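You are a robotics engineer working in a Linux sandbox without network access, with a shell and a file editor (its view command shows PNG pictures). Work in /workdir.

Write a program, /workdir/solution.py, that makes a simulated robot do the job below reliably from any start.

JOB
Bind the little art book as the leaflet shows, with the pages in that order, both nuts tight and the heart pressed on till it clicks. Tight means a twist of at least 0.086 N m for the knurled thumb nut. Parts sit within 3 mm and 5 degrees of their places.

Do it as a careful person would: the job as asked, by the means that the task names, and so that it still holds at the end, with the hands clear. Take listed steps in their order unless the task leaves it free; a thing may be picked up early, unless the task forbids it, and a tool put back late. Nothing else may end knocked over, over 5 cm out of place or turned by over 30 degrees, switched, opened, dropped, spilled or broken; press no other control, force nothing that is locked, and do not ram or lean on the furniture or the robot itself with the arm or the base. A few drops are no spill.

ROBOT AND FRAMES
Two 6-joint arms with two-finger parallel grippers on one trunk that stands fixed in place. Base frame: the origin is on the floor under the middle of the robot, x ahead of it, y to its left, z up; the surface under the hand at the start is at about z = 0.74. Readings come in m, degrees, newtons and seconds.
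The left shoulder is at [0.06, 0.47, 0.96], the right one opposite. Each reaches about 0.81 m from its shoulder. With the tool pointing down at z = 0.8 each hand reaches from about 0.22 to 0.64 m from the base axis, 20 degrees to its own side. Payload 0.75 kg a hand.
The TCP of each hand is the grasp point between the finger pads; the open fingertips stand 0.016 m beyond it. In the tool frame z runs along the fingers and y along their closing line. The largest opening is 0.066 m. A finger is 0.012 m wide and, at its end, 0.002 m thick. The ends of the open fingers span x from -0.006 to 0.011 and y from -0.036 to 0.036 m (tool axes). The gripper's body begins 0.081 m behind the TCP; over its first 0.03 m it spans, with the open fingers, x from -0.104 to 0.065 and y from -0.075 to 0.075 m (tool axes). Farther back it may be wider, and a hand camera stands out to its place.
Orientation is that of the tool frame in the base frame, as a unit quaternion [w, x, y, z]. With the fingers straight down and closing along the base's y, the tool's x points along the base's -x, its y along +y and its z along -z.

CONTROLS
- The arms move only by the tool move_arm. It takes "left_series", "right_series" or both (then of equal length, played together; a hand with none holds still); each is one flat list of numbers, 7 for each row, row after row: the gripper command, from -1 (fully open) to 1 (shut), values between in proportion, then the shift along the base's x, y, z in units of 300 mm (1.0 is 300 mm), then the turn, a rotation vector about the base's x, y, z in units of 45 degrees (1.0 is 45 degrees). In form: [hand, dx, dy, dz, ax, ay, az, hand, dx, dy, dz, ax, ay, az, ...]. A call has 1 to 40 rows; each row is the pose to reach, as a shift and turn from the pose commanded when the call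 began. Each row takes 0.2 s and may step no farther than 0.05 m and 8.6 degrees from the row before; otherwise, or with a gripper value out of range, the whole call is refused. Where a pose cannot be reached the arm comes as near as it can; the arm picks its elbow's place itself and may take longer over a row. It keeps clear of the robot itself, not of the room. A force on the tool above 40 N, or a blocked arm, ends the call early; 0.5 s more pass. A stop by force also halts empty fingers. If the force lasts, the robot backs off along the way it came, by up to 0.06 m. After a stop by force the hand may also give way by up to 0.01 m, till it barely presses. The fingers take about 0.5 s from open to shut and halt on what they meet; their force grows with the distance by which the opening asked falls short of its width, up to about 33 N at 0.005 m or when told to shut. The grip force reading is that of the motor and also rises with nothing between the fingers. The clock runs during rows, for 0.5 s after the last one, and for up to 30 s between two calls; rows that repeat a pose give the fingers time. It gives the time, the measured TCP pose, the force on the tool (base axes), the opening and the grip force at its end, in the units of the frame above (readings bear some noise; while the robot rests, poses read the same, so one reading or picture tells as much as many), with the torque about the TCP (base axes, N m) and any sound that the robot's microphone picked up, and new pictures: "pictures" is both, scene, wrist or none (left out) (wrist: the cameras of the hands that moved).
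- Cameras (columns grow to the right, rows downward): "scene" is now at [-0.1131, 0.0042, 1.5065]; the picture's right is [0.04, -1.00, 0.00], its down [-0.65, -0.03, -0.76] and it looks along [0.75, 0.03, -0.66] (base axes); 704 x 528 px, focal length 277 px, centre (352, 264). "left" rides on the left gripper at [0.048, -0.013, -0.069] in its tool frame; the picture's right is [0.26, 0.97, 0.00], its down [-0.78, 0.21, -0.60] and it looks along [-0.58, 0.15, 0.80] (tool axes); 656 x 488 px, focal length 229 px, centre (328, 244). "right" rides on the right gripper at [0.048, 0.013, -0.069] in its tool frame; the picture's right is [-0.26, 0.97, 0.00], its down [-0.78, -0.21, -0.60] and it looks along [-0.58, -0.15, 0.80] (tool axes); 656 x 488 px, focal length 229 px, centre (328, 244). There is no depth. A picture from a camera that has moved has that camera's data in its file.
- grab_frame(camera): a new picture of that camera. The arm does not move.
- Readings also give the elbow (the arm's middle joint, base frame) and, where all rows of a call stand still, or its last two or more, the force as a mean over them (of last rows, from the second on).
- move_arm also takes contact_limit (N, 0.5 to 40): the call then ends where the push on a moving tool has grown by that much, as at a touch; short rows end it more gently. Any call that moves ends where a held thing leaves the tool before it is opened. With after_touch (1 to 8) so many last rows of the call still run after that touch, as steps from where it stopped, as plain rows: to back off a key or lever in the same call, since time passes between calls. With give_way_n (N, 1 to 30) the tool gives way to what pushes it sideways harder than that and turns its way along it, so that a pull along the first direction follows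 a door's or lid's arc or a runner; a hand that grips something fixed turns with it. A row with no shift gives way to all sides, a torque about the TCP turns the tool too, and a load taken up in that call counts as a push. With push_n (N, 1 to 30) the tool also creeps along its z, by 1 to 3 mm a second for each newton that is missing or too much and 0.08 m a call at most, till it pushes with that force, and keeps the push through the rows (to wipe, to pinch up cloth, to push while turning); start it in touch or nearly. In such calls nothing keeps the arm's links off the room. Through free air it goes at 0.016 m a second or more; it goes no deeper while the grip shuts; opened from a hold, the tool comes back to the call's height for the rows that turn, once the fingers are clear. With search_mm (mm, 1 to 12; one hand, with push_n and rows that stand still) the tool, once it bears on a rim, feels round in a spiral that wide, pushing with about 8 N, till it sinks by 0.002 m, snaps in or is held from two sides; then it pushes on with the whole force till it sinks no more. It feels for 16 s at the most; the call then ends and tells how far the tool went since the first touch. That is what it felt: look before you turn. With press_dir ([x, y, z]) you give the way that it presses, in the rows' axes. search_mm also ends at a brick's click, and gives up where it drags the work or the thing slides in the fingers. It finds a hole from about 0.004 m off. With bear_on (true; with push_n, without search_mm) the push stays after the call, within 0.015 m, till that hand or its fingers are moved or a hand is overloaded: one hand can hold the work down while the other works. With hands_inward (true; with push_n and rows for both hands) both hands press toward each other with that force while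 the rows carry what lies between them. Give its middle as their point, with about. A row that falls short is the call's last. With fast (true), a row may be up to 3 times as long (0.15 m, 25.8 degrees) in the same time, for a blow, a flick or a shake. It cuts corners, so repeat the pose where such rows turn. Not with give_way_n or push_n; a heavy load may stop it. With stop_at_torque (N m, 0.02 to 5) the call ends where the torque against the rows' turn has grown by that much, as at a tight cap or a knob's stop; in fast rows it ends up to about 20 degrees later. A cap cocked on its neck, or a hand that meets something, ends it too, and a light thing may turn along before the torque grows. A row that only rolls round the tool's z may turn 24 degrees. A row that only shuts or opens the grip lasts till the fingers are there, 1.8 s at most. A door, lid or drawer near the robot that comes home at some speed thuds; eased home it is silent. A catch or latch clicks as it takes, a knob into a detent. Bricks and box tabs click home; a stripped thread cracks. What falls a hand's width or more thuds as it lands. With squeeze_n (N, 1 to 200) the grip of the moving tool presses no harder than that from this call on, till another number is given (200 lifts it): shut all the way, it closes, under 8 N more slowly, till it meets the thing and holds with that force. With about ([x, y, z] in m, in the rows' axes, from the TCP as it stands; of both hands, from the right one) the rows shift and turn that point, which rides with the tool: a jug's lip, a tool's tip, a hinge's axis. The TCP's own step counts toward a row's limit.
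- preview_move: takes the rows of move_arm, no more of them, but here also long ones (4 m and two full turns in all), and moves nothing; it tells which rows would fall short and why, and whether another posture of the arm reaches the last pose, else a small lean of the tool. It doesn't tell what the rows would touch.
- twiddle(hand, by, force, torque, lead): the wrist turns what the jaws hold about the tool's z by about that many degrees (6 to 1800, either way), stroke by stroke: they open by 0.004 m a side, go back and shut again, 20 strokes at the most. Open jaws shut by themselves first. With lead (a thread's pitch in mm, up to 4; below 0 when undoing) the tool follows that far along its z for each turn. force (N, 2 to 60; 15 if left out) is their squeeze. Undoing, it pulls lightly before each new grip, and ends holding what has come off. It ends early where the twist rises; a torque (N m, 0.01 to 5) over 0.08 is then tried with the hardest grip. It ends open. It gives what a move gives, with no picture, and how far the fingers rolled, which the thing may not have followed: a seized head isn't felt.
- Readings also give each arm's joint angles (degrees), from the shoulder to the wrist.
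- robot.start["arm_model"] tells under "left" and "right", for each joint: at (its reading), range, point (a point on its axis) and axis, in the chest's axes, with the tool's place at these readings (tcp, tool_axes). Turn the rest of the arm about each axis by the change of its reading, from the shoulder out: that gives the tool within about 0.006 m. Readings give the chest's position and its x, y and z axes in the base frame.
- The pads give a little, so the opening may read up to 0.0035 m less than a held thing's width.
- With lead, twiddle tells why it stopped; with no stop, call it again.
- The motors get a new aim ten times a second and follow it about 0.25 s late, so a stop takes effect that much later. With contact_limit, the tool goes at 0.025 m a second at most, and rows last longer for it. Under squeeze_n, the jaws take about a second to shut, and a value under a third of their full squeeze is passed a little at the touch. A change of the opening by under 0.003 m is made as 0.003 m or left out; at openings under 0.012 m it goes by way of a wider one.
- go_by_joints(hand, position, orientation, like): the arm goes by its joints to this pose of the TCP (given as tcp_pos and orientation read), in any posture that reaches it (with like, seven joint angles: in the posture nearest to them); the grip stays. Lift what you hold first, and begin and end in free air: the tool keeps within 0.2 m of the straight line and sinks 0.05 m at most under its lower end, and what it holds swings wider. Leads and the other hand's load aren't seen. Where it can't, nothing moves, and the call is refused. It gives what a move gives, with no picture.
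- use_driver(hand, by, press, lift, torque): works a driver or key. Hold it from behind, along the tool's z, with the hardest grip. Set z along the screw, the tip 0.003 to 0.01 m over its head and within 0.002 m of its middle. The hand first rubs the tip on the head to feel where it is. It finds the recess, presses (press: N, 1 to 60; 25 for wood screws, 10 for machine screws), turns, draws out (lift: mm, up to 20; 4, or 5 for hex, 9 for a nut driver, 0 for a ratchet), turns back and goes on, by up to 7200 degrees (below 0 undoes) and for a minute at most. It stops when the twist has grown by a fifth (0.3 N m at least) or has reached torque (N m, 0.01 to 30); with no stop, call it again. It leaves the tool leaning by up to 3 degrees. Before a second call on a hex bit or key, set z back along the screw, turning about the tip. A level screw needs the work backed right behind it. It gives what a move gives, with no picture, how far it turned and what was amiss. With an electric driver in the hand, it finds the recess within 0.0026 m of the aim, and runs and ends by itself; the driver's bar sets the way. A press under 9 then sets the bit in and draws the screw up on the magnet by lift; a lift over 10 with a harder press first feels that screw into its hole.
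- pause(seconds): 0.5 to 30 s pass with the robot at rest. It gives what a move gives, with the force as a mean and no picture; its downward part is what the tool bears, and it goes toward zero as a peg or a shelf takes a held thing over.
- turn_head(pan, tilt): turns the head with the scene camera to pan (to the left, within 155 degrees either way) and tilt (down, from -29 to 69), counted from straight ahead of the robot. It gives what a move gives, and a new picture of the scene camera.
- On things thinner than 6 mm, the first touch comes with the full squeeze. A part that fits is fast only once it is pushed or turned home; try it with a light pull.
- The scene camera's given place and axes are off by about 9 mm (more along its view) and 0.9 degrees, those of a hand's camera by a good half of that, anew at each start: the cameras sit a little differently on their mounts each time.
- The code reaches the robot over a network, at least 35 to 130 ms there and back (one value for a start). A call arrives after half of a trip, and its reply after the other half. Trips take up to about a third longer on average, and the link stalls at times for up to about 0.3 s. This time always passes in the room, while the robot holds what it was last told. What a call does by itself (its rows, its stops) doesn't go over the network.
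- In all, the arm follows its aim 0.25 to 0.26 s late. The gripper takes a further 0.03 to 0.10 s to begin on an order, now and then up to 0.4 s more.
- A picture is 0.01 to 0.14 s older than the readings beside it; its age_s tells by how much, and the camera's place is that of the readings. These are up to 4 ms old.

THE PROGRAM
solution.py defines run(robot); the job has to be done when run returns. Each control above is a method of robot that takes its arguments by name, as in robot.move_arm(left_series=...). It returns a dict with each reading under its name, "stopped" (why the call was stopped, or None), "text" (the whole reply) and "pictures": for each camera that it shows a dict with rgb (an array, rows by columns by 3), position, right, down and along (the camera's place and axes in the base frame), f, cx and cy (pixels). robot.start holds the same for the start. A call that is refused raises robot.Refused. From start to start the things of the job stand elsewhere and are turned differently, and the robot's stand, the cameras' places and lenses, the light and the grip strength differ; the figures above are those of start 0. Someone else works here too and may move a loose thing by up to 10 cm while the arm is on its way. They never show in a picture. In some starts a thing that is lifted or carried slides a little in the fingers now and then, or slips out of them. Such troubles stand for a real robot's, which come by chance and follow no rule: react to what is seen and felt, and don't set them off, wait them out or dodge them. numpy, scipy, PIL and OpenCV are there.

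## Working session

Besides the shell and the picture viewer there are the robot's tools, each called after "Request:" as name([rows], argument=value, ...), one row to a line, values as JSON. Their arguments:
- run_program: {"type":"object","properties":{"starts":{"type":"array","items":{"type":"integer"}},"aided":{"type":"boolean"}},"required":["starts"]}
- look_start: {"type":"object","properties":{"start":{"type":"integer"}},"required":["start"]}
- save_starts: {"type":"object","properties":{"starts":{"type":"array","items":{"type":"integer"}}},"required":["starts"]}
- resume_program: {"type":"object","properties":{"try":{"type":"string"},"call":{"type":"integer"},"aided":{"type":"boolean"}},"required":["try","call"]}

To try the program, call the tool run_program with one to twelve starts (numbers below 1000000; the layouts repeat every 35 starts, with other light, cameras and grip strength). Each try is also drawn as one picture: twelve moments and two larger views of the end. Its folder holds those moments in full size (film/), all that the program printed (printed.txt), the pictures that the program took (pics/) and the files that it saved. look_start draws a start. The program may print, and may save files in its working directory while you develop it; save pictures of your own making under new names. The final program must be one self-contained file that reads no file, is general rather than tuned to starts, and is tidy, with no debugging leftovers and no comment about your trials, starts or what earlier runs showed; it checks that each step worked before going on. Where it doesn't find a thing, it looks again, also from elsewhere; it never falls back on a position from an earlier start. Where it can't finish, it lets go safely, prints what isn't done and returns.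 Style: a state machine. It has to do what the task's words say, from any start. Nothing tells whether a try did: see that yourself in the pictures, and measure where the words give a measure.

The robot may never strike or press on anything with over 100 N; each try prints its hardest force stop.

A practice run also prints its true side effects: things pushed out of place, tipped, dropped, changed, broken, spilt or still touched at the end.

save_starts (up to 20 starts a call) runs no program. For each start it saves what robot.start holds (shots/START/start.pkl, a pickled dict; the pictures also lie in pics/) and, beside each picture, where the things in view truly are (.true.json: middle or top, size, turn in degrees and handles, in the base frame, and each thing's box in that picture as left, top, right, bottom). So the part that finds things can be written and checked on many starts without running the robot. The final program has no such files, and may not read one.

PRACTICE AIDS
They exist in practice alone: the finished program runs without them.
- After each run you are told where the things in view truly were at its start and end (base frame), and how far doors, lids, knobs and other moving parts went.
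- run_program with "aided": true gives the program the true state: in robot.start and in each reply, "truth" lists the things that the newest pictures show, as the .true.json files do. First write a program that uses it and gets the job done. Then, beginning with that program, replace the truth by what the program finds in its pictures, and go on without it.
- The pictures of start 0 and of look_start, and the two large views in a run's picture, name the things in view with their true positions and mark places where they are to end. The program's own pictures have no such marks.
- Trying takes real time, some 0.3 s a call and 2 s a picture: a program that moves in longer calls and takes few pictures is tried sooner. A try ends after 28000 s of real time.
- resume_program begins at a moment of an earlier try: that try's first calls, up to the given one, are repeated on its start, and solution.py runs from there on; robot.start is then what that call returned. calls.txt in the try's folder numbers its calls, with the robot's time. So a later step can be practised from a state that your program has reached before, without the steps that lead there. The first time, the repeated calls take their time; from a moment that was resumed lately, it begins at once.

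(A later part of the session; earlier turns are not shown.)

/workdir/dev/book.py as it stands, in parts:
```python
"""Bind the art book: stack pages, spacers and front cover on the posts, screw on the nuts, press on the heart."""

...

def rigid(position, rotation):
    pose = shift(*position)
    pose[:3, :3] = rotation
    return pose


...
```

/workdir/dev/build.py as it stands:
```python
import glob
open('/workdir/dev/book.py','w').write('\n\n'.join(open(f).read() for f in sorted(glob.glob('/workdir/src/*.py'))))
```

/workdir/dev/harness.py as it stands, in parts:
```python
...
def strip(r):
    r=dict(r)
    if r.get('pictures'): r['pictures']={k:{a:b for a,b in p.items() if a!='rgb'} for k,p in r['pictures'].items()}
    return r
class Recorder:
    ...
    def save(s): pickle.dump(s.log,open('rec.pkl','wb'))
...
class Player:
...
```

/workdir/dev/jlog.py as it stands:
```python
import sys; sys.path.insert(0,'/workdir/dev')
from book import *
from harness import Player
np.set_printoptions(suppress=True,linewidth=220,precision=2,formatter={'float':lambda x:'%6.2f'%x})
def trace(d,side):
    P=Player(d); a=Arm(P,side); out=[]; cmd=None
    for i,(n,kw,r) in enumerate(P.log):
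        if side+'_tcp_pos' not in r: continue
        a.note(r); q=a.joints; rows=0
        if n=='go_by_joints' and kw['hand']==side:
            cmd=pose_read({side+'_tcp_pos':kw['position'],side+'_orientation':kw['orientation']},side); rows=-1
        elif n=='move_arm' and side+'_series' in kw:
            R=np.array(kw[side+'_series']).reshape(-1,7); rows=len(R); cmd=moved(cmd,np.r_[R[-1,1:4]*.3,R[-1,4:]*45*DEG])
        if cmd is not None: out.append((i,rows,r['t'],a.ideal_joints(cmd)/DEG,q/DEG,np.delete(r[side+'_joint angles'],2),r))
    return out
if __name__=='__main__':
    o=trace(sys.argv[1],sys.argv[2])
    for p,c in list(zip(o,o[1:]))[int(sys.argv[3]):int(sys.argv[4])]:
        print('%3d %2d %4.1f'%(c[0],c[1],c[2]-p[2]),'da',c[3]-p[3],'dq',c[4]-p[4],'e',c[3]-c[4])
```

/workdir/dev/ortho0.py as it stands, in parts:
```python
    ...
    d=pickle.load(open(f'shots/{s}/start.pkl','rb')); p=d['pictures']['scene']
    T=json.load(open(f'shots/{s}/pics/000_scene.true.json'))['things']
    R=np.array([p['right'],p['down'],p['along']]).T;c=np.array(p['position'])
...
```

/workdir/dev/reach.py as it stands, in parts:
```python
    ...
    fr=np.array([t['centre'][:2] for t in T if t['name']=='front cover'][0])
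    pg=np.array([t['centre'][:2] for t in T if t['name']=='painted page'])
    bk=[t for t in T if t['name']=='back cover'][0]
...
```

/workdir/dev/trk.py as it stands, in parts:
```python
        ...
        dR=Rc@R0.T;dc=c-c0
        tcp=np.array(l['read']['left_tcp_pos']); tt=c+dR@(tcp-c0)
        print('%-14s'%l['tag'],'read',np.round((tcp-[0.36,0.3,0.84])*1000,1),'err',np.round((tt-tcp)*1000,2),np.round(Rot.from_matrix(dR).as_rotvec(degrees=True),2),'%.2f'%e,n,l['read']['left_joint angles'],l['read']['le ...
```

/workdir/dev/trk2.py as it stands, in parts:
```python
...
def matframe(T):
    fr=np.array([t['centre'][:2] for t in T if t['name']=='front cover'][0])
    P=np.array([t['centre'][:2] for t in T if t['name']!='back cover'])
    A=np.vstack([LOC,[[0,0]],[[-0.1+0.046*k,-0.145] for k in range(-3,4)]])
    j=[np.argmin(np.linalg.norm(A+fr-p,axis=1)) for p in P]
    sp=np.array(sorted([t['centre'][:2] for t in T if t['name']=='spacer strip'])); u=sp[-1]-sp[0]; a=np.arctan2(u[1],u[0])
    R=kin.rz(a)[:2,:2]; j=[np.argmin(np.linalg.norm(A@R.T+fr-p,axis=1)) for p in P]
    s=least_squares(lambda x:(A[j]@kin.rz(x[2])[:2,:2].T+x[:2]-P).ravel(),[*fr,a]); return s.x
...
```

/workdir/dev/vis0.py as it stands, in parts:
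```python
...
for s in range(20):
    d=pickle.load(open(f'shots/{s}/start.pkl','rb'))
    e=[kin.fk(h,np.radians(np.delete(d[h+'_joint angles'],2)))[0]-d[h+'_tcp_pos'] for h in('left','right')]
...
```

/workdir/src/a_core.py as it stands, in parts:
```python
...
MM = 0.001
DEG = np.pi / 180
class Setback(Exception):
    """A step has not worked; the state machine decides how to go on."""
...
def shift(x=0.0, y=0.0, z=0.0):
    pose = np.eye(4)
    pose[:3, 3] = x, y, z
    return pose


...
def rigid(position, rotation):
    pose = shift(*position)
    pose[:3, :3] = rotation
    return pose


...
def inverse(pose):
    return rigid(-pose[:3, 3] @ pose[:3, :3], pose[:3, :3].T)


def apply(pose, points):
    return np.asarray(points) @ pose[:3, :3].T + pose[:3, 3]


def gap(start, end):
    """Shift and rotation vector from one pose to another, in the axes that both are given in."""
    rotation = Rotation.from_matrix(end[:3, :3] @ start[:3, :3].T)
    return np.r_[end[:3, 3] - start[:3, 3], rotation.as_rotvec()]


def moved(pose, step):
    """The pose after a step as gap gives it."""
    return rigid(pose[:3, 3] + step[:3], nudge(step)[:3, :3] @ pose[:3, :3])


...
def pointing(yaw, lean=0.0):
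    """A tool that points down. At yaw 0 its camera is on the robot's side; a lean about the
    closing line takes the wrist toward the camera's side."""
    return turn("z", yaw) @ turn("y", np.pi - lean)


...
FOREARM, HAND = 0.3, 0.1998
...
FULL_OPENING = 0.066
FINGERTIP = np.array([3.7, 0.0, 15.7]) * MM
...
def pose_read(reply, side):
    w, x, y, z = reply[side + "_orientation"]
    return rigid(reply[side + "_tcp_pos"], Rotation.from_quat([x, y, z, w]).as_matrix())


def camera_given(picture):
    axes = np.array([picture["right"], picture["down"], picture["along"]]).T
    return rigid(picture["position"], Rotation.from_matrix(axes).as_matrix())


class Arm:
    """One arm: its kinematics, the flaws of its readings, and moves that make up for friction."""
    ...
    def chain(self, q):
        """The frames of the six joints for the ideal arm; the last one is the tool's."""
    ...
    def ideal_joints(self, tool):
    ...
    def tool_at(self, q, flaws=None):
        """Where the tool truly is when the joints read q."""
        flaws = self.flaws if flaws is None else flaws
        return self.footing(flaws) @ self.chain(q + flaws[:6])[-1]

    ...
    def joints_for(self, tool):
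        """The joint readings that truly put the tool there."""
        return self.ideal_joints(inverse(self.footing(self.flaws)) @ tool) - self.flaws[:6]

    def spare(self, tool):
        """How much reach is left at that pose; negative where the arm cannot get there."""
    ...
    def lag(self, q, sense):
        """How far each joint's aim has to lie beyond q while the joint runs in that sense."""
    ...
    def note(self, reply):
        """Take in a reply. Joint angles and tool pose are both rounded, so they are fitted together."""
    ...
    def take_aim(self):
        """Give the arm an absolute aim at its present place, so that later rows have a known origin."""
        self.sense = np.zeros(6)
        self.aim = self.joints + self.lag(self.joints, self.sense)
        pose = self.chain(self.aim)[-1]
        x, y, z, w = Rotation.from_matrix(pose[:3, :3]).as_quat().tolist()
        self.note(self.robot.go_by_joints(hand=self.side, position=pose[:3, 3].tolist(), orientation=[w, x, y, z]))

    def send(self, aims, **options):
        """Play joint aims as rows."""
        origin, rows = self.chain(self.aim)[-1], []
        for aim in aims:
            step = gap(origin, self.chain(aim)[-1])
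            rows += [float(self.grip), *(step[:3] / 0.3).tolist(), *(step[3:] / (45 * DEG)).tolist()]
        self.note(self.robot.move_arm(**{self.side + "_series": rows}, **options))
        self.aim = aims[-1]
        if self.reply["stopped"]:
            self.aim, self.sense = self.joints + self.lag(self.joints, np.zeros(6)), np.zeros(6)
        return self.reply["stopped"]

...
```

```bash
cd /workdir && python3 - <<'E'
import sys; sys.path.insert(0,'dev')
from jlog import *
import glob
o=trace(sorted(glob.glob('runs/*_start7'))[-1],'left')[4:]
for b in range(7):
    B=o[21*b:21*b+21]; Q=np.array([c[4]-B[0][4] for c in B[1:]]); print(('z+-4.5','x+-4.5','x.3','y.3','z-.3','z-2','x-1')[b],'aim step',(B[1][3]-B[0][3])*100)
    for j in range(6): print('   J%d'%(j+1),' '.join('%4d'%round(x*100) for x in Q[:,j]))
    P=np.array([np.subtract(c[6]['left_tcp_pos'],B[0][6]['left_tcp_pos']) for c in B[1:]])
    if b>1:
      for j in range(3): print('    %s'%'xyz'[j],' '.join('%4d'%round(x*1e4) for x in P[:,j]))
E
```

```text
z+-4.5 aim step [  0.00 -38.29 -37.38 -30.62  68.49  44.42]
   J1   -1   -1    0   -3   -5   -2   -1   -2   -3   -2   -2   -1   -2    2    0   -2   -2    0   -4   -3
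   J2    1   -2    0    0   -6   -7   -6   -7   -4   -7   -7   -8   -8   -9   -6  -11   -9  -13  -13  -15
   J3  -17  -16  -24  -23  -20  -22  -23  -22  -26  -27  -28  -31  -27  -27  -34  -29  -30  -22  -22  -25
   J4   -9   -9   -9   -4   -6   -3  -13   -9  -19  -10  -20   -2   -7  -11  -14   -3    0    1   -5  -10
   J5   75   27   69   26   61   23   59   37   75   43   68   27   66   23   68   23   50    6   65   28
   J6    2   11   12    9    6   10   21   25   20   22   23   11   15   13   11   10   12   11    7    9
x+-4.5 aim step [-42.61  54.65 -84.84   0.88  43.50 -29.51]
   J1   -4   -7  -15  -21  -22  -21  -22  -21  -22  -27  -27  -27  -27  -26  -23  -25  -24  -25  -25  -26
   J2    2    1   11    8    8    9    9    9   10    9    9   10    9   11   14   11   11   10   11   11
   J3   -2   -2  -22  -17  -20  -12   -9    3  -10   -9  -20  -17  -20  -27  -28  -26  -26  -14  -16  -17
   J4   12   18   12   13   19   13   19   16   18   17   19   16   19   16   21   16   16   20   21   20
   J5    0   -7   15   -4   15   -8   15   -8   28   15   32    8   32   10   29   10   27    3   25    2
   J6  -16  -21  -25  -30  -30  -31  -31  -26  -26  -29  -31  -32  -31  -31  -30  -31  -29  -27  -28  -27
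x.3 aim step [ -2.76   3.71  -5.81  -0.00   2.96  -1.82]
   J1   -6   -7  -10  -11  -11  -10  -11  -12  -11  -11  -11  -11  -12  -13  -25  -29  -31  -31  -35  -40
   J2   16   17   18   19   21   20   23   25   42   43   43   47   47   47   49   55   55   57   68   71
   J3  -24  -27  -42  -43  -48  -50  -52  -58  -83  -88  -89  -98  -99 -100 -105 -117 -123 -128 -126 -135
   J4    6    5    7    7    6    3    7    6    7    6    6    6    6    6    7    6    6    6    7    8
   J5    7   10   19   19   22   20   26   29   37   39   39   47   47   47   58   69   71   74   70   82
   J6   -3   -3   -6   -6   -6   -5   -6   -5   -4   -3   -4   -3   -3   -3    0   -1   -1    0   -9  -13
    x   10   11   16   17   18   19   18   20   26   27   28   29   30   31   37   41   44   45   47   50
    y   -5   -5   -8   -8   -9  -10  -10  -11  -19  -20  -20  -22  -22  -22  -16  -16  -17  -18  -15  -14
    z    0    1    8    8    9   10    9   10   10   11   12   13   14   14   15   16   19   20   10   12
y.3 aim step [ -3.11  -3.28   5.12   1.62  -0.44  -4.48]
   J1    0    1   -1   -7   -8   -9   -9  -10  -24  -25  -33  -35  -35  -35  -48  -47  -48  -60  -60  -62
   J2   -1    2    1   -3   -4   -5   -6   -8  -11  -13  -16  -17  -20  -23  -26  -28  -29  -28  -31  -48
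   J3   13   13   19   47   48   50   58   59   62   75   77   79   81   88   96  110  111  111  114  118
   J4    9   10   15   15   14   16   15   15   12   23   27   26   26   26   39   37   36   39   39   39
   J5   -8  -14  -19  -25  -24  -23  -22  -20  -19  -21  -22  -21  -20  -21  -23  -30  -30  -30  -32  -24
   J6  -19  -19  -22  -33  -33  -34  -34  -34  -42  -64  -71  -71  -71  -72  -99 -103 -103 -111 -111 -110
    x   -4   -3   -3   -9   -9  -10  -13  -13   -6  -11   -7   -7   -8  -10   -6  -10  -10   -3   -3   -5
    y    2    0    2   15   16   17   20   21   30   33   37   39   40   42   49   53   54   60   61   63
    z   -5   -7   -9  -21  -21  -21  -24  -23  -23  -27  -26  -26  -25  -26  -27  -32  -32  -33  -32  -21
z-.3 aim step [  0.00   2.79   2.17   2.26  -4.41  -3.21]
   J1    0   -2   -1   -1   -5   -4   -4   -4   -6   -7   -6   -7   -8   -8  -10  -10   -8   -8   -7  -10
   J2    1   12   20   21   24   25   27   32   34   35   37   38   39   39   47   48   56   57   58   65
   J3    7   11    9   16   18   19   26   29   29   30   53   55   57   58   55   57   57   57   58   59
   J4    3    8    9   12   13    9   20   23   27   26   30   41   40   40   40   40   42   43   41   43
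   J5   -8  -13  -22  -21  -20  -22  -50  -51  -46  -46  -59  -69  -70  -70  -62  -63  -71  -72  -90  -89
   J6   -8  -12  -13  -13  -21  -21  -32  -27  -28  -29  -36  -55  -55  -56  -53  -54  -64  -61  -62  -63
    x   -1   -1    1   -3   -2   -2    3    1    0    0   -7   -5   -6   -6   -7   -7   -7   -7   -2   -2
    y    1    3    1    3    6    7    4    5    6    7   13   11   12   13   14   15   13   13   11   13
    z   -4  -14  -19  -24  -27  -29  -31  -37  -38  -40  -53  -53  -55  -56  -61  -63  -69  -70  -70  -76
z-2 aim step [  0.00  19.35  13.46  15.89 -28.99 -22.08]
   J1   -2    0   -3   -2   -4   -4    0   -4   -5   -2   -4   -6   -3   -5   -6   -5   -7   -7   -5   -5
   J2   12   22   41   64   93  100  117  142  175  181  205  239  259  291  312  335  348  362  389  407
   J3    6   39   57   56   60   86   97   98  100  135  136  138  141  150  165  169  190  193  197  233
   J4   16   35   60   61   81  103  111  141  149  176  183  205  218  241  260  282  312  318  341  369
   J5  -31  -81 -105 -132 -158 -178 -201 -231 -261 -302 -308 -342 -361 -400 -440 -464 -490 -508 -534 -579
   J6   -8  -31  -75  -77  -93 -137 -145 -176 -190 -213 -233 -268 -286 -323 -334 -362 -394 -398 -426 -485
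    x    6    3    0    6    9    1   -2    4    9    1    1    6    5    9   11   12    7    9    9    2
    y   -3    0    3    0   -1    3    2   -2   -2    1    3    1   -2   -2   -1   -4   -1   -1   -4    4
    z   -9  -31  -53  -69  -92 -108 -126 -143 -168 -187 -206 -231 -247 -274 -295 -313 -331 -342 -363 -392
x-1 aim step [  9.31 -11.10  19.11   3.14 -10.66   3.30]
   J1    5    8   27   31   49   52   55   71   73   91  111  111  133  133  158  164  182  187  195  196
   J2   -1   -3   -7   -8  -29  -34  -40  -63  -72  -81  -91  -96 -126 -127 -145 -151 -154 -159 -164 -198
   J3    4   23   44   51   70   92  108  127  160  171  183  215  227  253  279  290  308  313  316  360
   J4    2   -2    2    2    1    1   11   13   24   24   24   33   35   30   31   29   43   51   51   53
   J5   -3   -7  -28  -28  -29  -47  -59  -70  -91  -99 -107 -130 -132 -145 -157 -167 -189 -189 -191 -201
   J6    1   -5   -1    0   19   18   18   20   20   21   39   39   51   57   48   57   57   68   77   79
    x   -4  -13  -28  -33  -50  -56  -61  -73  -83  -95 -109 -117 -131 -139 -160 -165 -178 -183 -188 -201
    y   -2    5    0    1   -3    2    4   -1    7    0   -7    2   -9    2   -3   -3   -9  -11  -15   -2
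    z   -1   -9  -15  -17  -10  -16  -18   -8  -16  -13  -11  -21   -3  -15  -13  -13  -18  -16  -13   -7
```

```bash
cd /workdir
cat > dev/cols.py <<'E'
import pickle,numpy as np,cv2,json
np.set_printoptions(suppress=True,precision=2,linewidth=200)
LOC=dict(yellow=(-200,0),pink=(-100,0),green=(-200,350),blue=(-100,350),purple=(-200,495),red=(-100,495),orange=(0,495))
out=[]
for s in range(20):
    d=pickle.load(open(f'shots/{s}/start.pkl','rb'))
    fr=[t for t in json.load(open(f'shots/{s}/pics/000_scene.true.json'))['things'] if t['name']=='front cover'][0]
    a=np.radians(fr['yaw']+90);R=np.array([[np.cos(a),-np.sin(a)],[np.sin(a),np.cos(a)]])
    for cam in('scene','left','right'):
        im=d['pictures'][cam]['rgb'].astype(float); o={}
        for t in json.load(open(f'shots/{s}/pics/000_{cam}.true.json'))['things']:
            l,tp,r,b=t['box']
            if l<0 or tp<0 or r>=im.shape[1]-1 or b>=im.shape[0]-1: continue
            c=im[(3*tp+b)//4:(tp+3*b)//4+1,(3*l+r)//4:(l+3*r)//4+1].reshape(-1,3)
            if t['name']=='painted page':
                p=(np.subtract(t['centre'][:2],fr['centre'][:2])@R)*1000; n=min(LOC,key=lambda k:np.hypot(*(p-LOC[k])))
                m=np.median(c,0)
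                if m.max()>60: o[n]=m
            elif t['name']=='spacer strip':
                m=np.percentile(c,90,axis=0)
                if m.max()>100:o['white']=m
        p=d['pictures'][cam];Rc=np.array([p['right'],p['down'],p['along']]).T
        for n,pts in(('mat',[(x,y) for x in range(-230,0,20) for y in range(110,250,20)]),('wood',[(x,y) for x in range(-200,0,20) for y in(-300,-290,-280,640,650,660)])):
            P=np.c_[np.array(pts)/1000@R.T+fr['centre'][:2],[.746]*len(pts)];Y=(P-p['position'])@Rc; uv=(Y[:,:2]/Y[:,2:]*p['f']+[p['cx'],p['cy']]).astype(int)
            ok=(Y[:,2]>0)&(uv>0).all(1)&(uv[:,0]<im.shape[1])&(uv[:,1]<im.shape[0]); c=im[uv[ok,1],uv[ok,0]]; c=c[c.max(1)>45]
            if len(c)>20:o[n]=np.median(c,0)
        out.append((s,cam,o))
pickle.dump(out,open('/tmp/cols.pkl','wb'))
for n in list(LOC)+['white','mat','wood']:
    C=np.array([o[n] for s,c,o in out if n in o]); H=cv2.cvtColor((C[None]/255).astype(np.float32),cv2.COLOR_RGB2HSV)[0]
    if n=='red':H[:,0]=(H[:,0]+180)%360-180
    N=np.array([o[n]/o['mat'] for s,c,o in out if n in o and 'mat' in o])
    print('%-7s'%n,len(C),'H',np.percentile(H[:,0],[2,50,98]),'S',np.percentile(H[:,1],[2,50,98]),'V',np.percentile(H[:,2],[2,50,98]),'/mat',np.median(N,0),np.median(abs(N/N.sum(1)[:,None]-np.median(N/N.sum(1)[:,None],0)),0)*148)
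E
python3 dev/cols.py
```

```text
Traceback (most recent call last):
  File "/workdir/dev/cols.py", line 12, in <module>
    l,tp,r,b=t['box']
             ~^^^^^^^
KeyError: 'box'
```

```bash
cd /workdir && sed -i "s/l,tp,r,b=t\['box'\]/l,tp,r,b=t.get('box',(-1,)*4)/" dev/cols.py && python3 dev/cols.py
```

```text
yellow  58 H [43.88 46.57 51.9 ] S [0.64 0.72 0.77] V [0.65 0.82 0.98] /mat [2.2  1.89 0.61] [0.56 0.46 0.84]
pink    57 H [327.03 335.76 344.26] S [0.45 0.5  0.54] V [0.62 0.84 0.98] /mat [2.22 1.13 1.59] [0.47 0.37 0.38]
green   40 H [106.43 113.14 124.32] S [0.43 0.48 0.53] V [0.38 0.49 0.62] /mat [0.74 1.3  0.68] [0.43 0.58 0.4 ]
blue    39 H [211.05 214.41 216.85] S [0.53 0.59 0.64] V [0.46 0.73 0.86] /mat [0.78 1.27 1.92] [0.32 0.35 0.62]
purple  40 H [264.6  274.92 285.89] S [0.5  0.54 0.58] V [0.39 0.51 0.64] /mat [1.04 0.62 1.36] [0.19 0.54 0.48]
red     38 H [0.53 2.28 4.1 ] S [0.68 0.73 0.77] V [0.53 0.67 0.79] /mat [1.74 0.53 0.48] [1.09 0.45 0.6 ]
orange  30 H [23.02 24.46 26.65] S [0.72 0.77 0.81] V [0.61 0.77 0.92] /mat [2.01 1.11 0.48] [1.01 0.32 0.72]
white   60 H [24.4  35.   74.76] S [0.02 0.12 0.23] V [0.7  0.88 1.  ] /mat [2.4  2.33 2.16] [0.52 0.16 0.49]
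mat     59 H [  0.   60.  316.8] S [0.01 0.07 0.17] V [0.3  0.38 0.48] /mat [1. 1. 1.] [0. 0. 0.]
wood    56 H [29.62 32.28 37.14] S [0.33 0.44 0.51] V [0.48 0.6  0.74] /mat [1.62 1.33 0.93] [0.47 0.22 0.38]
```

```bash
cd /workdir && python3 - <<'E'
s=open('src/a_core.py').read()
i=s.index('    def send(self, aims')
s=s[:i]+'''    def play(self, aims, **options):
        """Play aims (poses of the ideal arm) as rows. Returns why they were stopped, if they were."""
        for first in range(0, len(aims), 40):
            rows = []
            for aim in aims[first:first + 40]:
                step = gap(self.aim, aim) / ([0.3] * 3 + [45 * DEG] * 3)
                rows += [float(self.grip), *np.round(step, 7).tolist()]
            self.note(self.robot.move_arm(**{self.side + "_series": rows}, **options))
            self.aim = aim
            if self.reply["stopped"]:
                self.aim, self.sense = pose_read(self.reply, self.side), np.zeros(6)
                return self.reply["stopped"]
        return None

    def glide(self, *goals, speed=0.12, **options):
        """Take the tool along straight lines through true poses; good to a millimetre or two."""
        aims, start, last, here = [self.aim], self.joints, self.joints, self.tool
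        for goal in goals:
            first, change = self.joints_for(here), self.joints_for(goal) - self.joints_for(here)
            way = goal[:3, 3] - here[:3, 3]
            rows = int(max(np.linalg.norm(way) / (0.2 * speed), abs(change).max() / (5 * DEG))) + 2
            for share in (1 - np.cos(np.linspace(0, np.pi, rows + 1)[1:])) / 2:
                q = self.joints_for(rigid(here[:3, 3] + share * way, self.tool_at(first + share * change)[:3, :3]))
                running = abs(q - last) > 0.05 * DEG
                self.sense, last = np.where(running, np.sign(q - last), self.sense), np.where(running, q, last)
                origin = aims[-1]
                step = gap(origin, self.chain(q + self.lag(q, self.sense))[-1])
                pieces = int(max(np.linalg.norm(step[:3]) / 0.045, np.linalg.norm(step[3:]) / (8 * DEG))) + 1
                aims += [moved(origin, step * (k + 1) / pieces) for k in range(pieces)]
            here = goal
        stopped = self.play(aims[1:], **options)
        if not stopped:
            miss = np.clip(q - self.joints, -0.4 * DEG, 0.4 * DEG) * (abs(q - start) > 0.5 * DEG)
            for sense, extra in self.extra_lag.items():
                extra += 0.15 * miss * (self.sense == sense)
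        return stopped

    def creep(self, step, rows=1, **options):
        """Shift the aim without turning it. The motors follow that far more finely than a turn,
        provided that the joints already run in that sense."""
        ideal = self.chain(self.joints)[-1]
        probes = [self.ideal_joints(shift(*unit * MM) @ ideal) for unit in np.eye(3)]
        slopes = np.array([self.tool_at(q)[:3, 3] - self.tool[:3, 3] for q in probes]).T / MM
        step, before = np.linalg.solve(slopes, step), self.joints
        stopped = self.play([shift(*step * (k + 1) / rows) @ self.aim for k in range(rows)], **options)
        self.sense = np.where(abs(self.joints - before) > 0.15 * DEG, np.sign(self.joints - before), self.sense)
        return stopped

    def home_in(self, goal, held, tolerance, tries=3):
        """Bring the frame `held` (given in the tool) onto goal. It comes down from one side, so that
        no joint has to reverse on the way or in a descent after it. Returns the sideways miss."""
        tool = goal @ inverse(held)
        outward = (apply(tool, [0, 0, -HAND]) - self.shoulder) * [1, 1, 0]
        outward /= np.linalg.norm(outward)
        axes = np.array([outward, np.cross([0, 0, 1], outward), [0, 0, 1]])
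        slant = np.array([1.0, 0.8, 2.5]) * MM
        for _ in range(tries):
            self.glide(shift(*7 * slant @ axes) @ tool, shift(*3.5 * slant @ axes) @ tool, speed=0.06)
            if abs(gap(self.tool @ held, goal)[5]) > tolerance / (40 * MM) + 0.2 * DEG and _ < tries - 1:
                continue
            for lead in (1.6, 0.5, 0.0, 0.0, 0.0):
                miss = axes @ gap(self.tool @ held, goal)[:3]
                step = np.minimum(miss + lead * slant, 0)
                if lead == 0 and np.hypot(*step[:2]) < tolerance / 2 and step[2] > -0.8 * MM:
                    break
                if self.creep(step @ axes):
                    raise Setback("the hand met something on its way down")
            miss = np.hypot(*gap(self.tool @ held, goal)[:2])
            if miss < tolerance:
                break
        return miss

    def set_opening(self, opening, **options):
        self.grip = float(np.clip(1 - 2 * opening / FULL_OPENING, -1, 1))
        self.play([self.aim] * 2, **options)
'''
s=s.replace('''        self.aim = self.joints + self.lag(self.joints, self.sense)
        pose = self.chain(self.aim)[-1]
        x, y, z, w = Rotation.from_matrix(pose[:3, :3]).as_quat().tolist()
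        self.note(self.robot.go_by_joints(hand=self.side, position=pose[:3, 3].tolist(), orientation=[w, x, y, z]))
''','''        self.aim = self.chain(self.joints + self.lag(self.joints, self.sense))[-1]
        x, y, z, w = Rotation.from_matrix(self.aim[:3, :3]).as_quat().tolist()
        self.note(self.robot.go_by_joints(hand=self.side, position=self.aim[:3, 3].tolist(), orientation=[w, x, y, z]))
''')
open('src/a_core.py','w').write(s)
E
python3 dev/build.py
python3 - <<'E'
import sys; sys.path.insert(0,'/workdir/dev')
from book import *
import pickle
np.set_printoptions(suppress=True,precision=2)
class R: pass
for s in range(20):
    r=R(); r.start=pickle.load(open(f'/workdir/shots/{s}/start.pkl','rb'))
    o=[]
    for side in('left','right'):
        a=Arm(r,side); g=gap(a.mount,inverse(a.chain(a.joints)[-1])@camera_given(r.start['pictures'][side])); o+=[abs(g[:3]).max()*1000,abs(g[3:]).max()/DEG,r.start['pictures'][side]['f']]
    print(np.array(o),end=' ')
E
cat > solution.py <<'E'
import sys; sys.path.insert(0,'/workdir/dev')
from book import *
from harness import Recorder
import pickle
def run(robot):
    robot=Recorder(robot); rng=np.random.default_rng(1); out=open('notes.txt','w')
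    try:
      T=np.array([t['centre'] for t in robot.start['truth'] if t['name']!='back cover']); lo,hi=T.min(0),T.max(0)
      arms=[Arm(robot,s) for s in('left','right')]
      for a in arms:
          a.take_aim(); a.glide(shift(0.30,a.sign*.5,1.03)@pointing(0))
      for a in arms:
        s=a.sign
        for x,y,z,yaw,lean in((.36,.44,.96,30,-10),(.38,.30,.99,-20,5),(.38,.18,.96,90,-15),(.33,.06,.93,60,-20)):
            a.glide(shift(x,s*y,z)@pointing(s*yaw*DEG,lean*DEG)); robot.grab_frame(camera=a.side)
        looks=itertools.cycle([(90,-25,.15),(-60,10,.19),(0,0,.14),(90,0,.2),(-90,25,.17),(45,-20,.18),(-30,20,.21)])
        for k,y in enumerate(np.linspace(lo[1],hi[1],6)[::s]):
          for x in (lo[0]+.03,hi[0])[::1 if k%2 else -1]:
            for _ in range(7):
                yaw,lean,h=next(looks); R=pointing(s*yaw*DEG,lean*DEG); d=R[:3,:3]@[-.2,0,1]; c=np.array([x,y,.755])+d/d[2]*h*1.15
                g=shift(*c-R[:3,:3]@a.mount[:3,3])@R
                if a.spare(g)>0 and .24<g[0,3]<hi[0]-.03 and g[2,3]>.845:
                    a.glide(g); robot.grab_frame(camera=a.side); break
        held=shift(*FINGERTIP)
        for k in range(4):
            g=shift(0.36+rng.uniform(-.03,.03),s*rng.uniform(0.0,0.2),0.84)@pointing(s*90*DEG,-25*DEG); Tl=g@inverse(held)
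            a.glide(shift(-.02,s*.045,.02)@Tl); n=len(robot.log); r=a.home_in(g,held,.5*MM); n=len(robot.log)-n
            e1=gap(a.tool@held,g); a.creep([0,0,-.006],2); e2=gap(a.tool@held,shift(z=-.006)@g)
            print(a.side,n,np.round(e1[:3]*1000,1),round(e1[5]/DEG,2),np.round(e2[:3]*1000,1),round(e2[5]/DEG,2),file=out)
        a.glide(shift(0.30,a.sign*.5,1.03)@pointing(0))
    finally: robot.save(); out.close()
E
```

```text
[  1.06   0.07 229.3    0.33   0.09 229.3 ] [  0.46   0.05 229.3    0.45   0.09 229.3 ] [  0.45   0.17 229.3    0.47   0.15 229.3 ] [  0.8    0.1  229.3    0.55   0.08 229.3 ] [  0.52   0.02 229.3    0.12   0.09 229.3 ] [  1.23   0.07 229.3    0.27   0.06 229.3 ] [  0.67   0.14 229.3    0.6    0.13 229.3 ] [  0.65   0.1  229.3    0.39   0.15 229.3 ] [  0.46   0.08 229.3    0.35   0.17 229.3 ] [  0.43   0.1  229.3    0.44   0.08 229.3 ] [  0.55   0.08 229.3    0.38   0.08 229.3 ] [  0.64   0.07 229.3    0.31   0.07 229.3 ] [  0.62   0.08 229.3    0.52   0.07 229.3 ] [  0.5    0.1  229.3    0.74   0.08 229.3 ] [  0.94   0.06 229.3    0.36   0.05 229.3 ] [  0.76   0.11 229.3    0.73   0.06 229.3 ] [  0.74   0.11 229.3    0.62   0.04 229.3 ] [  0.82   0.06 229.3    0.25   0.06 229.3 ] [  0.69   0.07 229.3    0.49   0.08 229.3 ] [  0.62   0.09 229.3    0.35   0.16 229.3 ] 
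```

Request:
run_program(starts=[0,4,7,10,11,14], aided=true)

```text
start 0: the program ran to its end; ended at 187 s after 121 calls; force stops 0; side effects: none; picture: runs/012_start0/film.png
truly, at the start (base frame, m): back cover middle [0.631, 0.186, 0.777], turned -95.0 degrees; painted page middle [0.528, 0.272, 0.756], turned -87.0 degrees; spacer strip middle [0.401, -0.226, 0.755], turned -89.0 degrees; painted page middle [0.424, 0.415, 0.756], turned -91.0 degrees; spacer strip middle [0.447, -0.225, 0.755], turned -89.0 degrees; painted page middle [0.536, -0.078, 0.756], turned -87.0 degrees; spacer strip middle [0.493, -0.224, 0.755], turned -89.0 degrees; painted page middle [0.624, 0.42, 0.756], turned -91.0 degrees; spacer strip middle [0.539, -0.223, 0.755], turned -89.0 degrees; painted page middle [0.436, -0.08, 0.756], turned -87.0 degrees; spacer strip middle [0.585, -0.221, 0.755], turned -89.0 degrees; painted page middle [0.428, 0.27, 0.756], turned -91.0 degrees; spacer strip middle [0.631, -0.22, 0.755], turned -89.0 degrees; painted page middle [0.524, 0.417, 0.756], turned -87.0 degrees; spacer strip middle [0.677, -0.219, 0.755], turned -89.0 degrees; front cover middle [0.636, -0.075, 0.757], turned -89.0 degrees
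truly, at the end (base frame, m): back cover middle [0.631, 0.186, 0.777], turned -95.0 degrees; painted page middle [0.528, 0.272, 0.756], turned -87.0 degrees; spacer strip middle [0.401, -0.226, 0.755], turned -89.0 degrees; painted page middle [0.424, 0.415, 0.756], turned -91.0 degrees; spacer strip middle [0.447, -0.225, 0.755], turned -89.0 degrees; painted page middle [0.536, -0.078, 0.756], turned -87.0 degrees; spacer strip middle [0.493, -0.224, 0.755], turned -89.0 degrees; painted page middle [0.624, 0.42, 0.756], turned -91.0 degrees; spacer strip middle [0.539, -0.223, 0.755], turned -89.0 degrees; painted page middle [0.436, -0.08, 0.756], turned -87.0 degrees; spacer strip middle [0.585, -0.221, 0.755], turned -89.0 degrees; painted page middle [0.428, 0.27, 0.756], turned -91.0 degrees; spacer strip middle [0.631, -0.22, 0.755], turned -89.0 degrees; painted page middle [0.524, 0.417, 0.756], turned -87.0 degrees; spacer strip middle [0.677, -0.219, 0.755], turned -89.0 degrees; front cover middle [0.636, -0.075, 0.757], turned -89.0 degrees

start 4: the program ran to its end; ended at 203 s after 144 calls; force stops 0; side effects: none; picture: runs/012_start4/film.png
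truly, at the start (base frame, m): back cover middle [0.339, 0.349, 0.777], turned -169.0 degrees; painted page middle [0.426, 0.465, 0.756], turned -88.0 degrees; spacer strip middle [0.291, -0.031, 0.755], turned -90.0 degrees; painted page middle [0.325, 0.61, 0.756], turned -92.0 degrees; spacer strip middle [0.337, -0.03, 0.755], turned -90.0 degrees; painted page middle [0.428, 0.115, 0.756], turned -88.0 degrees; spacer strip middle [0.383, -0.03, 0.755], turned -90.0 degrees; painted page middle [0.525, 0.611, 0.756], turned -92.0 degrees; spacer strip middle [0.429, -0.03, 0.755], turned -90.0 degrees; painted page middle [0.328, 0.115, 0.756], turned -88.0 degrees; spacer strip middle [0.475, -0.029, 0.755], turned -90.0 degrees; painted page middle [0.326, 0.465, 0.756], turned -92.0 degrees; spacer strip middle [0.521, -0.029, 0.755], turned -90.0 degrees; painted page middle [0.425, 0.61, 0.756], turned -88.0 degrees; spacer strip middle [0.567, -0.029, 0.755], turned -90.0 degrees; front cover middle [0.528, 0.116, 0.757], turned -90.0 degrees
truly, at the end (base frame, m): back cover middle [0.339, 0.349, 0.777], turned -169.0 degrees; painted page middle [0.426, 0.465, 0.756], turned -88.0 degrees; spacer strip middle [0.291, -0.031, 0.755], turned -90.0 degrees; painted page middle [0.325, 0.61, 0.756], turned -92.0 degrees; spacer strip middle [0.337, -0.03, 0.755], turned -90.0 degrees; painted page middle [0.428, 0.115, 0.756], turned -88.0 degrees; spacer strip middle [0.383, -0.03, 0.755], turned -90.0 degrees; painted page middle [0.525, 0.611, 0.756], turned -92.0 degrees; spacer strip middle [0.429, -0.03, 0.755], turned -90.0 degrees; painted page middle [0.328, 0.115, 0.756], turned -88.0 degrees; spacer strip middle [0.475, -0.029, 0.755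], turned -90.0 degrees; painted page middle [0.326, 0.465, 0.756], turned -92.0 degrees; spacer strip middle [0.521, -0.029, 0.755], turned -90.0 degrees; painted page middle [0.425, 0.61, 0.756], turned -88.0 degrees; spacer strip middle [0.567, -0.029, 0.755], turned -90.0 degrees; front cover middle [0.528, 0.116, 0.757], turned -90.0 degrees

start 7: the program ran to its end; ended at 207 s after 135 calls; force stops 0; side effects: none; picture: runs/012_start7/film.png
truly, at the start (base frame, m): back cover middle [0.375, 0.269, 0.777], turned -82.0 degrees; painted page middle [0.388, 0.425, 0.756], turned -90.0 degrees; spacer strip middle [0.237, -0.066, 0.755], turned -92.0 degrees; painted page middle [0.292, 0.572, 0.756], turned -94.0 degrees; spacer strip middle [0.283, -0.068, 0.755], turned -92.0 degrees; painted page middle [0.379, 0.075, 0.756], turned -90.0 degrees; spacer strip middle [0.329, -0.069, 0.755], turned -92.0 degrees; painted page middle [0.492, 0.567, 0.756], turned -94.0 degrees; spacer strip middle [0.375, -0.07, 0.755], turned -92.0 degrees; painted page middle [0.279, 0.078, 0.756], turned -90.0 degrees; spacer strip middle [0.421, -0.071, 0.755], turned -92.0 degrees; painted page middle [0.288, 0.428, 0.756], turned -94.0 degrees; spacer strip middle [0.467, -0.072, 0.755], turned -92.0 degrees; painted page middle [0.392, 0.57, 0.756], turned -90.0 degrees; spacer strip middle [0.513, -0.074, 0.755], turned -92.0 degrees; front cover middle [0.479, 0.072, 0.757], turned -92.0 degrees
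truly, at the end (base frame, m): back cover middle [0.375, 0.269, 0.777], turned -82.0 degrees; painted page middle [0.388, 0.425, 0.756], turned -90.0 degrees; spacer strip middle [0.237, -0.066, 0.755], turned -92.0 degrees; painted page middle [0.292, 0.572, 0.756], turned -94.0 degrees; spacer strip middle [0.283, -0.068, 0.755], turned -92.0 degrees; painted page middle [0.379, 0.075, 0.756], turned -90.0 degrees; spacer strip middle [0.329, -0.069, 0.755], turned -92.0 degrees; painted page middle [0.492, 0.567, 0.756], turned -94.0 degrees; spacer strip middle [0.375, -0.07, 0.755], turned -92.0 degrees; painted page middle [0.279, 0.078, 0.756], turned -90.0 degrees; spacer strip middle [0.421, -0.071, 0.755], turned -92.0 degrees; painted page middle [0.288, 0.428, 0.756], turned -94.0 degrees; spacer strip middle [0.467, -0.072, 0.755], turned -92.0 degrees; painted page middle [0.392, 0.57, 0.756], turned -90.0 degrees; spacer strip middle [0.513, -0.074, 0.755], turned -92.0 degrees; front cover middle [0.479, 0.072, 0.757], turned -92.0 degrees

start 10: the program ran to its end; ended at 206 s after 148 calls; force stops 0; side effects: none; picture: runs/012_start10/film.png
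truly, at the start (base frame, m): back cover middle [0.574, 0.01, 0.777], turned -129.0 degrees; painted page middle [0.43, 0.207, 0.756], turned -89.0 degrees; spacer strip middle [0.281, -0.285, 0.755], turned -91.0 degrees; painted page middle [0.333, 0.354, 0.756], turned -93.0 degrees; spacer strip middle [0.327, -0.286, 0.755], turned -91.0 degrees; painted page middle [0.422, -0.143, 0.756], turned -89.0 degrees; spacer strip middle [0.373, -0.287, 0.755], turned -91.0 degrees; painted page middle [0.533, 0.35, 0.756], turned -93.0 degrees; spacer strip middle [0.419, -0.288, 0.755], turned -91.0 degrees; painted page middle [0.322, -0.141, 0.756], turned -89.0 degrees; spacer strip middle [0.465, -0.289, 0.755], turned -91.0 degrees; painted page middle [0.33, 0.209, 0.756], turned -93.0 degrees; spacer strip middle [0.511, -0.29, 0.755], turned -91.0 degrees; painted page middle [0.433, 0.352, 0.756], turned -89.0 degrees; spacer strip middle [0.557, -0.291, 0.755], turned -91.0 degrees; front cover middle [0.522, -0.145, 0.757], turned -91.0 degrees
truly, at the end (base frame, m): back cover middle [0.574, 0.01, 0.777], turned -129.0 degrees; painted page middle [0.43, 0.207, 0.756], turned -89.0 degrees; spacer strip middle [0.281, -0.285, 0.755], turned -91.0 degrees; painted page middle [0.333, 0.354, 0.756], turned -93.0 degrees; spacer strip middle [0.327, -0.286, 0.755], turned -91.0 degrees; painted page middle [0.422, -0.143, 0.756], turned -89.0 degrees; spacer strip middle [0.373, -0.287, 0.755], turned -91.0 degrees; painted page middle [0.533, 0.35, 0.756], turned -93.0 degrees; spacer strip middle [0.419, -0.288, 0.755], turned -91.0 degrees; painted page middle [0.322, -0.141, 0.756], turned -89.0 degrees; spacer strip middle [0.465, -0.289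, 0.755], turned -91.0 degrees; painted page middle [0.33, 0.209, 0.756], turned -93.0 degrees; spacer strip middle [0.511, -0.29, 0.755], turned -91.0 degrees; painted page middle [0.433, 0.352, 0.756], turned -89.0 degrees; spacer strip middle [0.557, -0.291, 0.755], turned -91.0 degrees; front cover middle [0.522, -0.145, 0.757], turned -91.0 degrees

start 11: the program ran to its end; ended at 220 s after 158 calls; force stops 0; side effects: none; picture: runs/012_start11/film.png
truly, at the start (base frame, m): back cover middle [0.533, 0.158, 0.777], turned 13.0 degrees; painted page middle [0.385, 0.23, 0.756], turned -89.0 degrees; spacer strip middle [0.241, -0.264, 0.755], turned -91.0 degrees; painted page middle [0.287, 0.376, 0.756], turned -93.0 degrees; spacer strip middle [0.287, -0.264, 0.755], turned -91.0 degrees; painted page middle [0.381, -0.12, 0.756], turned -89.0 degrees; spacer strip middle [0.333, -0.265, 0.755], turned -91.0 degrees; painted page middle [0.487, 0.373, 0.756], turned -93.0 degrees; spacer strip middle [0.379, -0.265, 0.755], turned -91.0 degrees; painted page middle [0.281, -0.119, 0.756], turned -89.0 degrees; spacer strip middle [0.425, -0.266, 0.755], turned -91.0 degrees; painted page middle [0.285, 0.231, 0.756], turned -93.0 degrees; spacer strip middle [0.471, -0.267, 0.755], turned -91.0 degrees; painted page middle [0.387, 0.375, 0.756], turned -89.0 degrees; spacer strip middle [0.517, -0.267, 0.755], turned -91.0 degrees; front cover middle [0.481, -0.122, 0.757], turned -91.0 degrees
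truly, at the end (base frame, m): back cover middle [0.533, 0.158, 0.777], turned 13.0 degrees; painted page middle [0.385, 0.23, 0.756], turned -89.0 degrees; spacer strip middle [0.241, -0.264, 0.755], turned -91.0 degrees; painted page middle [0.287, 0.376, 0.756], turned -93.0 degrees; spacer strip middle [0.287, -0.264, 0.755], turned -91.0 degrees; painted page middle [0.381, -0.12, 0.756], turned -89.0 degrees; spacer strip middle [0.333, -0.265, 0.755], turned -91.0 degrees; painted page middle [0.487, 0.373, 0.756], turned -93.0 degrees; spacer strip middle [0.379, -0.265, 0.755], turned -91.0 degrees; painted page middle [0.281, -0.119, 0.756], turned -89.0 degrees; spacer strip middle [0.425, -0.266, 0.755], turned -91.0 degrees; painted page middle [0.285, 0.231, 0.756], turned -93.0 degrees; spacer strip middle [0.471, -0.267, 0.755], turned -91.0 degrees; painted page middle [0.387, 0.375, 0.756], turned -89.0 degrees; spacer strip middle [0.517, -0.267, 0.755], turned -91.0 degrees; front cover middle [0.481, -0.122, 0.757], turned -91.0 degrees

start 14: the program ran to its end; ended at 217 s after 146 calls; force stops 0; side effects: none; picture: runs/012_start14/film.png
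truly, at the start (base frame, m): back cover middle [0.446, 0.081, 0.777], turned 142.0 degrees; painted page middle [0.448, 0.263, 0.756], turned -88.0 degrees; spacer strip middle [0.308, -0.231, 0.755], turned -90.0 degrees; painted page middle [0.348, 0.408, 0.756], turned -92.0 degrees; spacer strip middle [0.354, -0.232, 0.755], turned -90.0 degrees; painted page middle [0.447, -0.087, 0.756], turned -88.0 degrees; spacer strip middle [0.4, -0.232, 0.755], turned -90.0 degrees; painted page middle [0.548, 0.408, 0.756], turned -92.0 degrees; spacer strip middle [0.446, -0.232, 0.755], turned -90.0 degrees; painted page middle [0.347, -0.087, 0.756], turned -88.0 degrees; spacer strip middle [0.492, -0.232, 0.755], turned -90.0 degrees; painted page middle [0.348, 0.263, 0.756], turned -92.0 degrees; spacer strip middle [0.538, -0.232, 0.755], turned -90.0 degrees; painted page middle [0.448, 0.408, 0.756], turned -88.0 degrees; spacer strip middle [0.584, -0.232, 0.755], turned -90.0 degrees; front cover middle [0.547, -0.087, 0.757], turned -90.0 degrees
truly, at the end (base frame, m): back cover middle [0.446, 0.081, 0.777], turned 142.0 degrees; painted page middle [0.448, 0.263, 0.756], turned -88.0 degrees; spacer strip middle [0.308, -0.231, 0.755], turned -90.0 degrees; painted page middle [0.348, 0.408, 0.756], turned -92.0 degrees; spacer strip middle [0.354, -0.232, 0.755], turned -90.0 degrees; painted page middle [0.447, -0.087, 0.756], turned -88.0 degrees; spacer strip middle [0.4, -0.232, 0.755], turned -90.0 degrees; painted page middle [0.548, 0.408, 0.756], turned -92.0 degrees; spacer strip middle [0.446, -0.232, 0.755], turned -90.0 degrees; painted page middle [0.347, -0.087, 0.756], turned -88.0 degrees; spacer strip middle [0.492, -0.232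, 0.755], turned -90.0 degrees; painted page middle [0.348, 0.263, 0.756], turned -92.0 degrees; spacer strip middle [0.538, -0.232, 0.755], turned -90.0 degrees; painted page middle [0.448, 0.408, 0.756], turned -88.0 degrees; spacer strip middle [0.584, -0.232, 0.755], turned -90.0 degrees; front cover middle [0.547, -0.087, 0.757], turned -90.0 degrees
```

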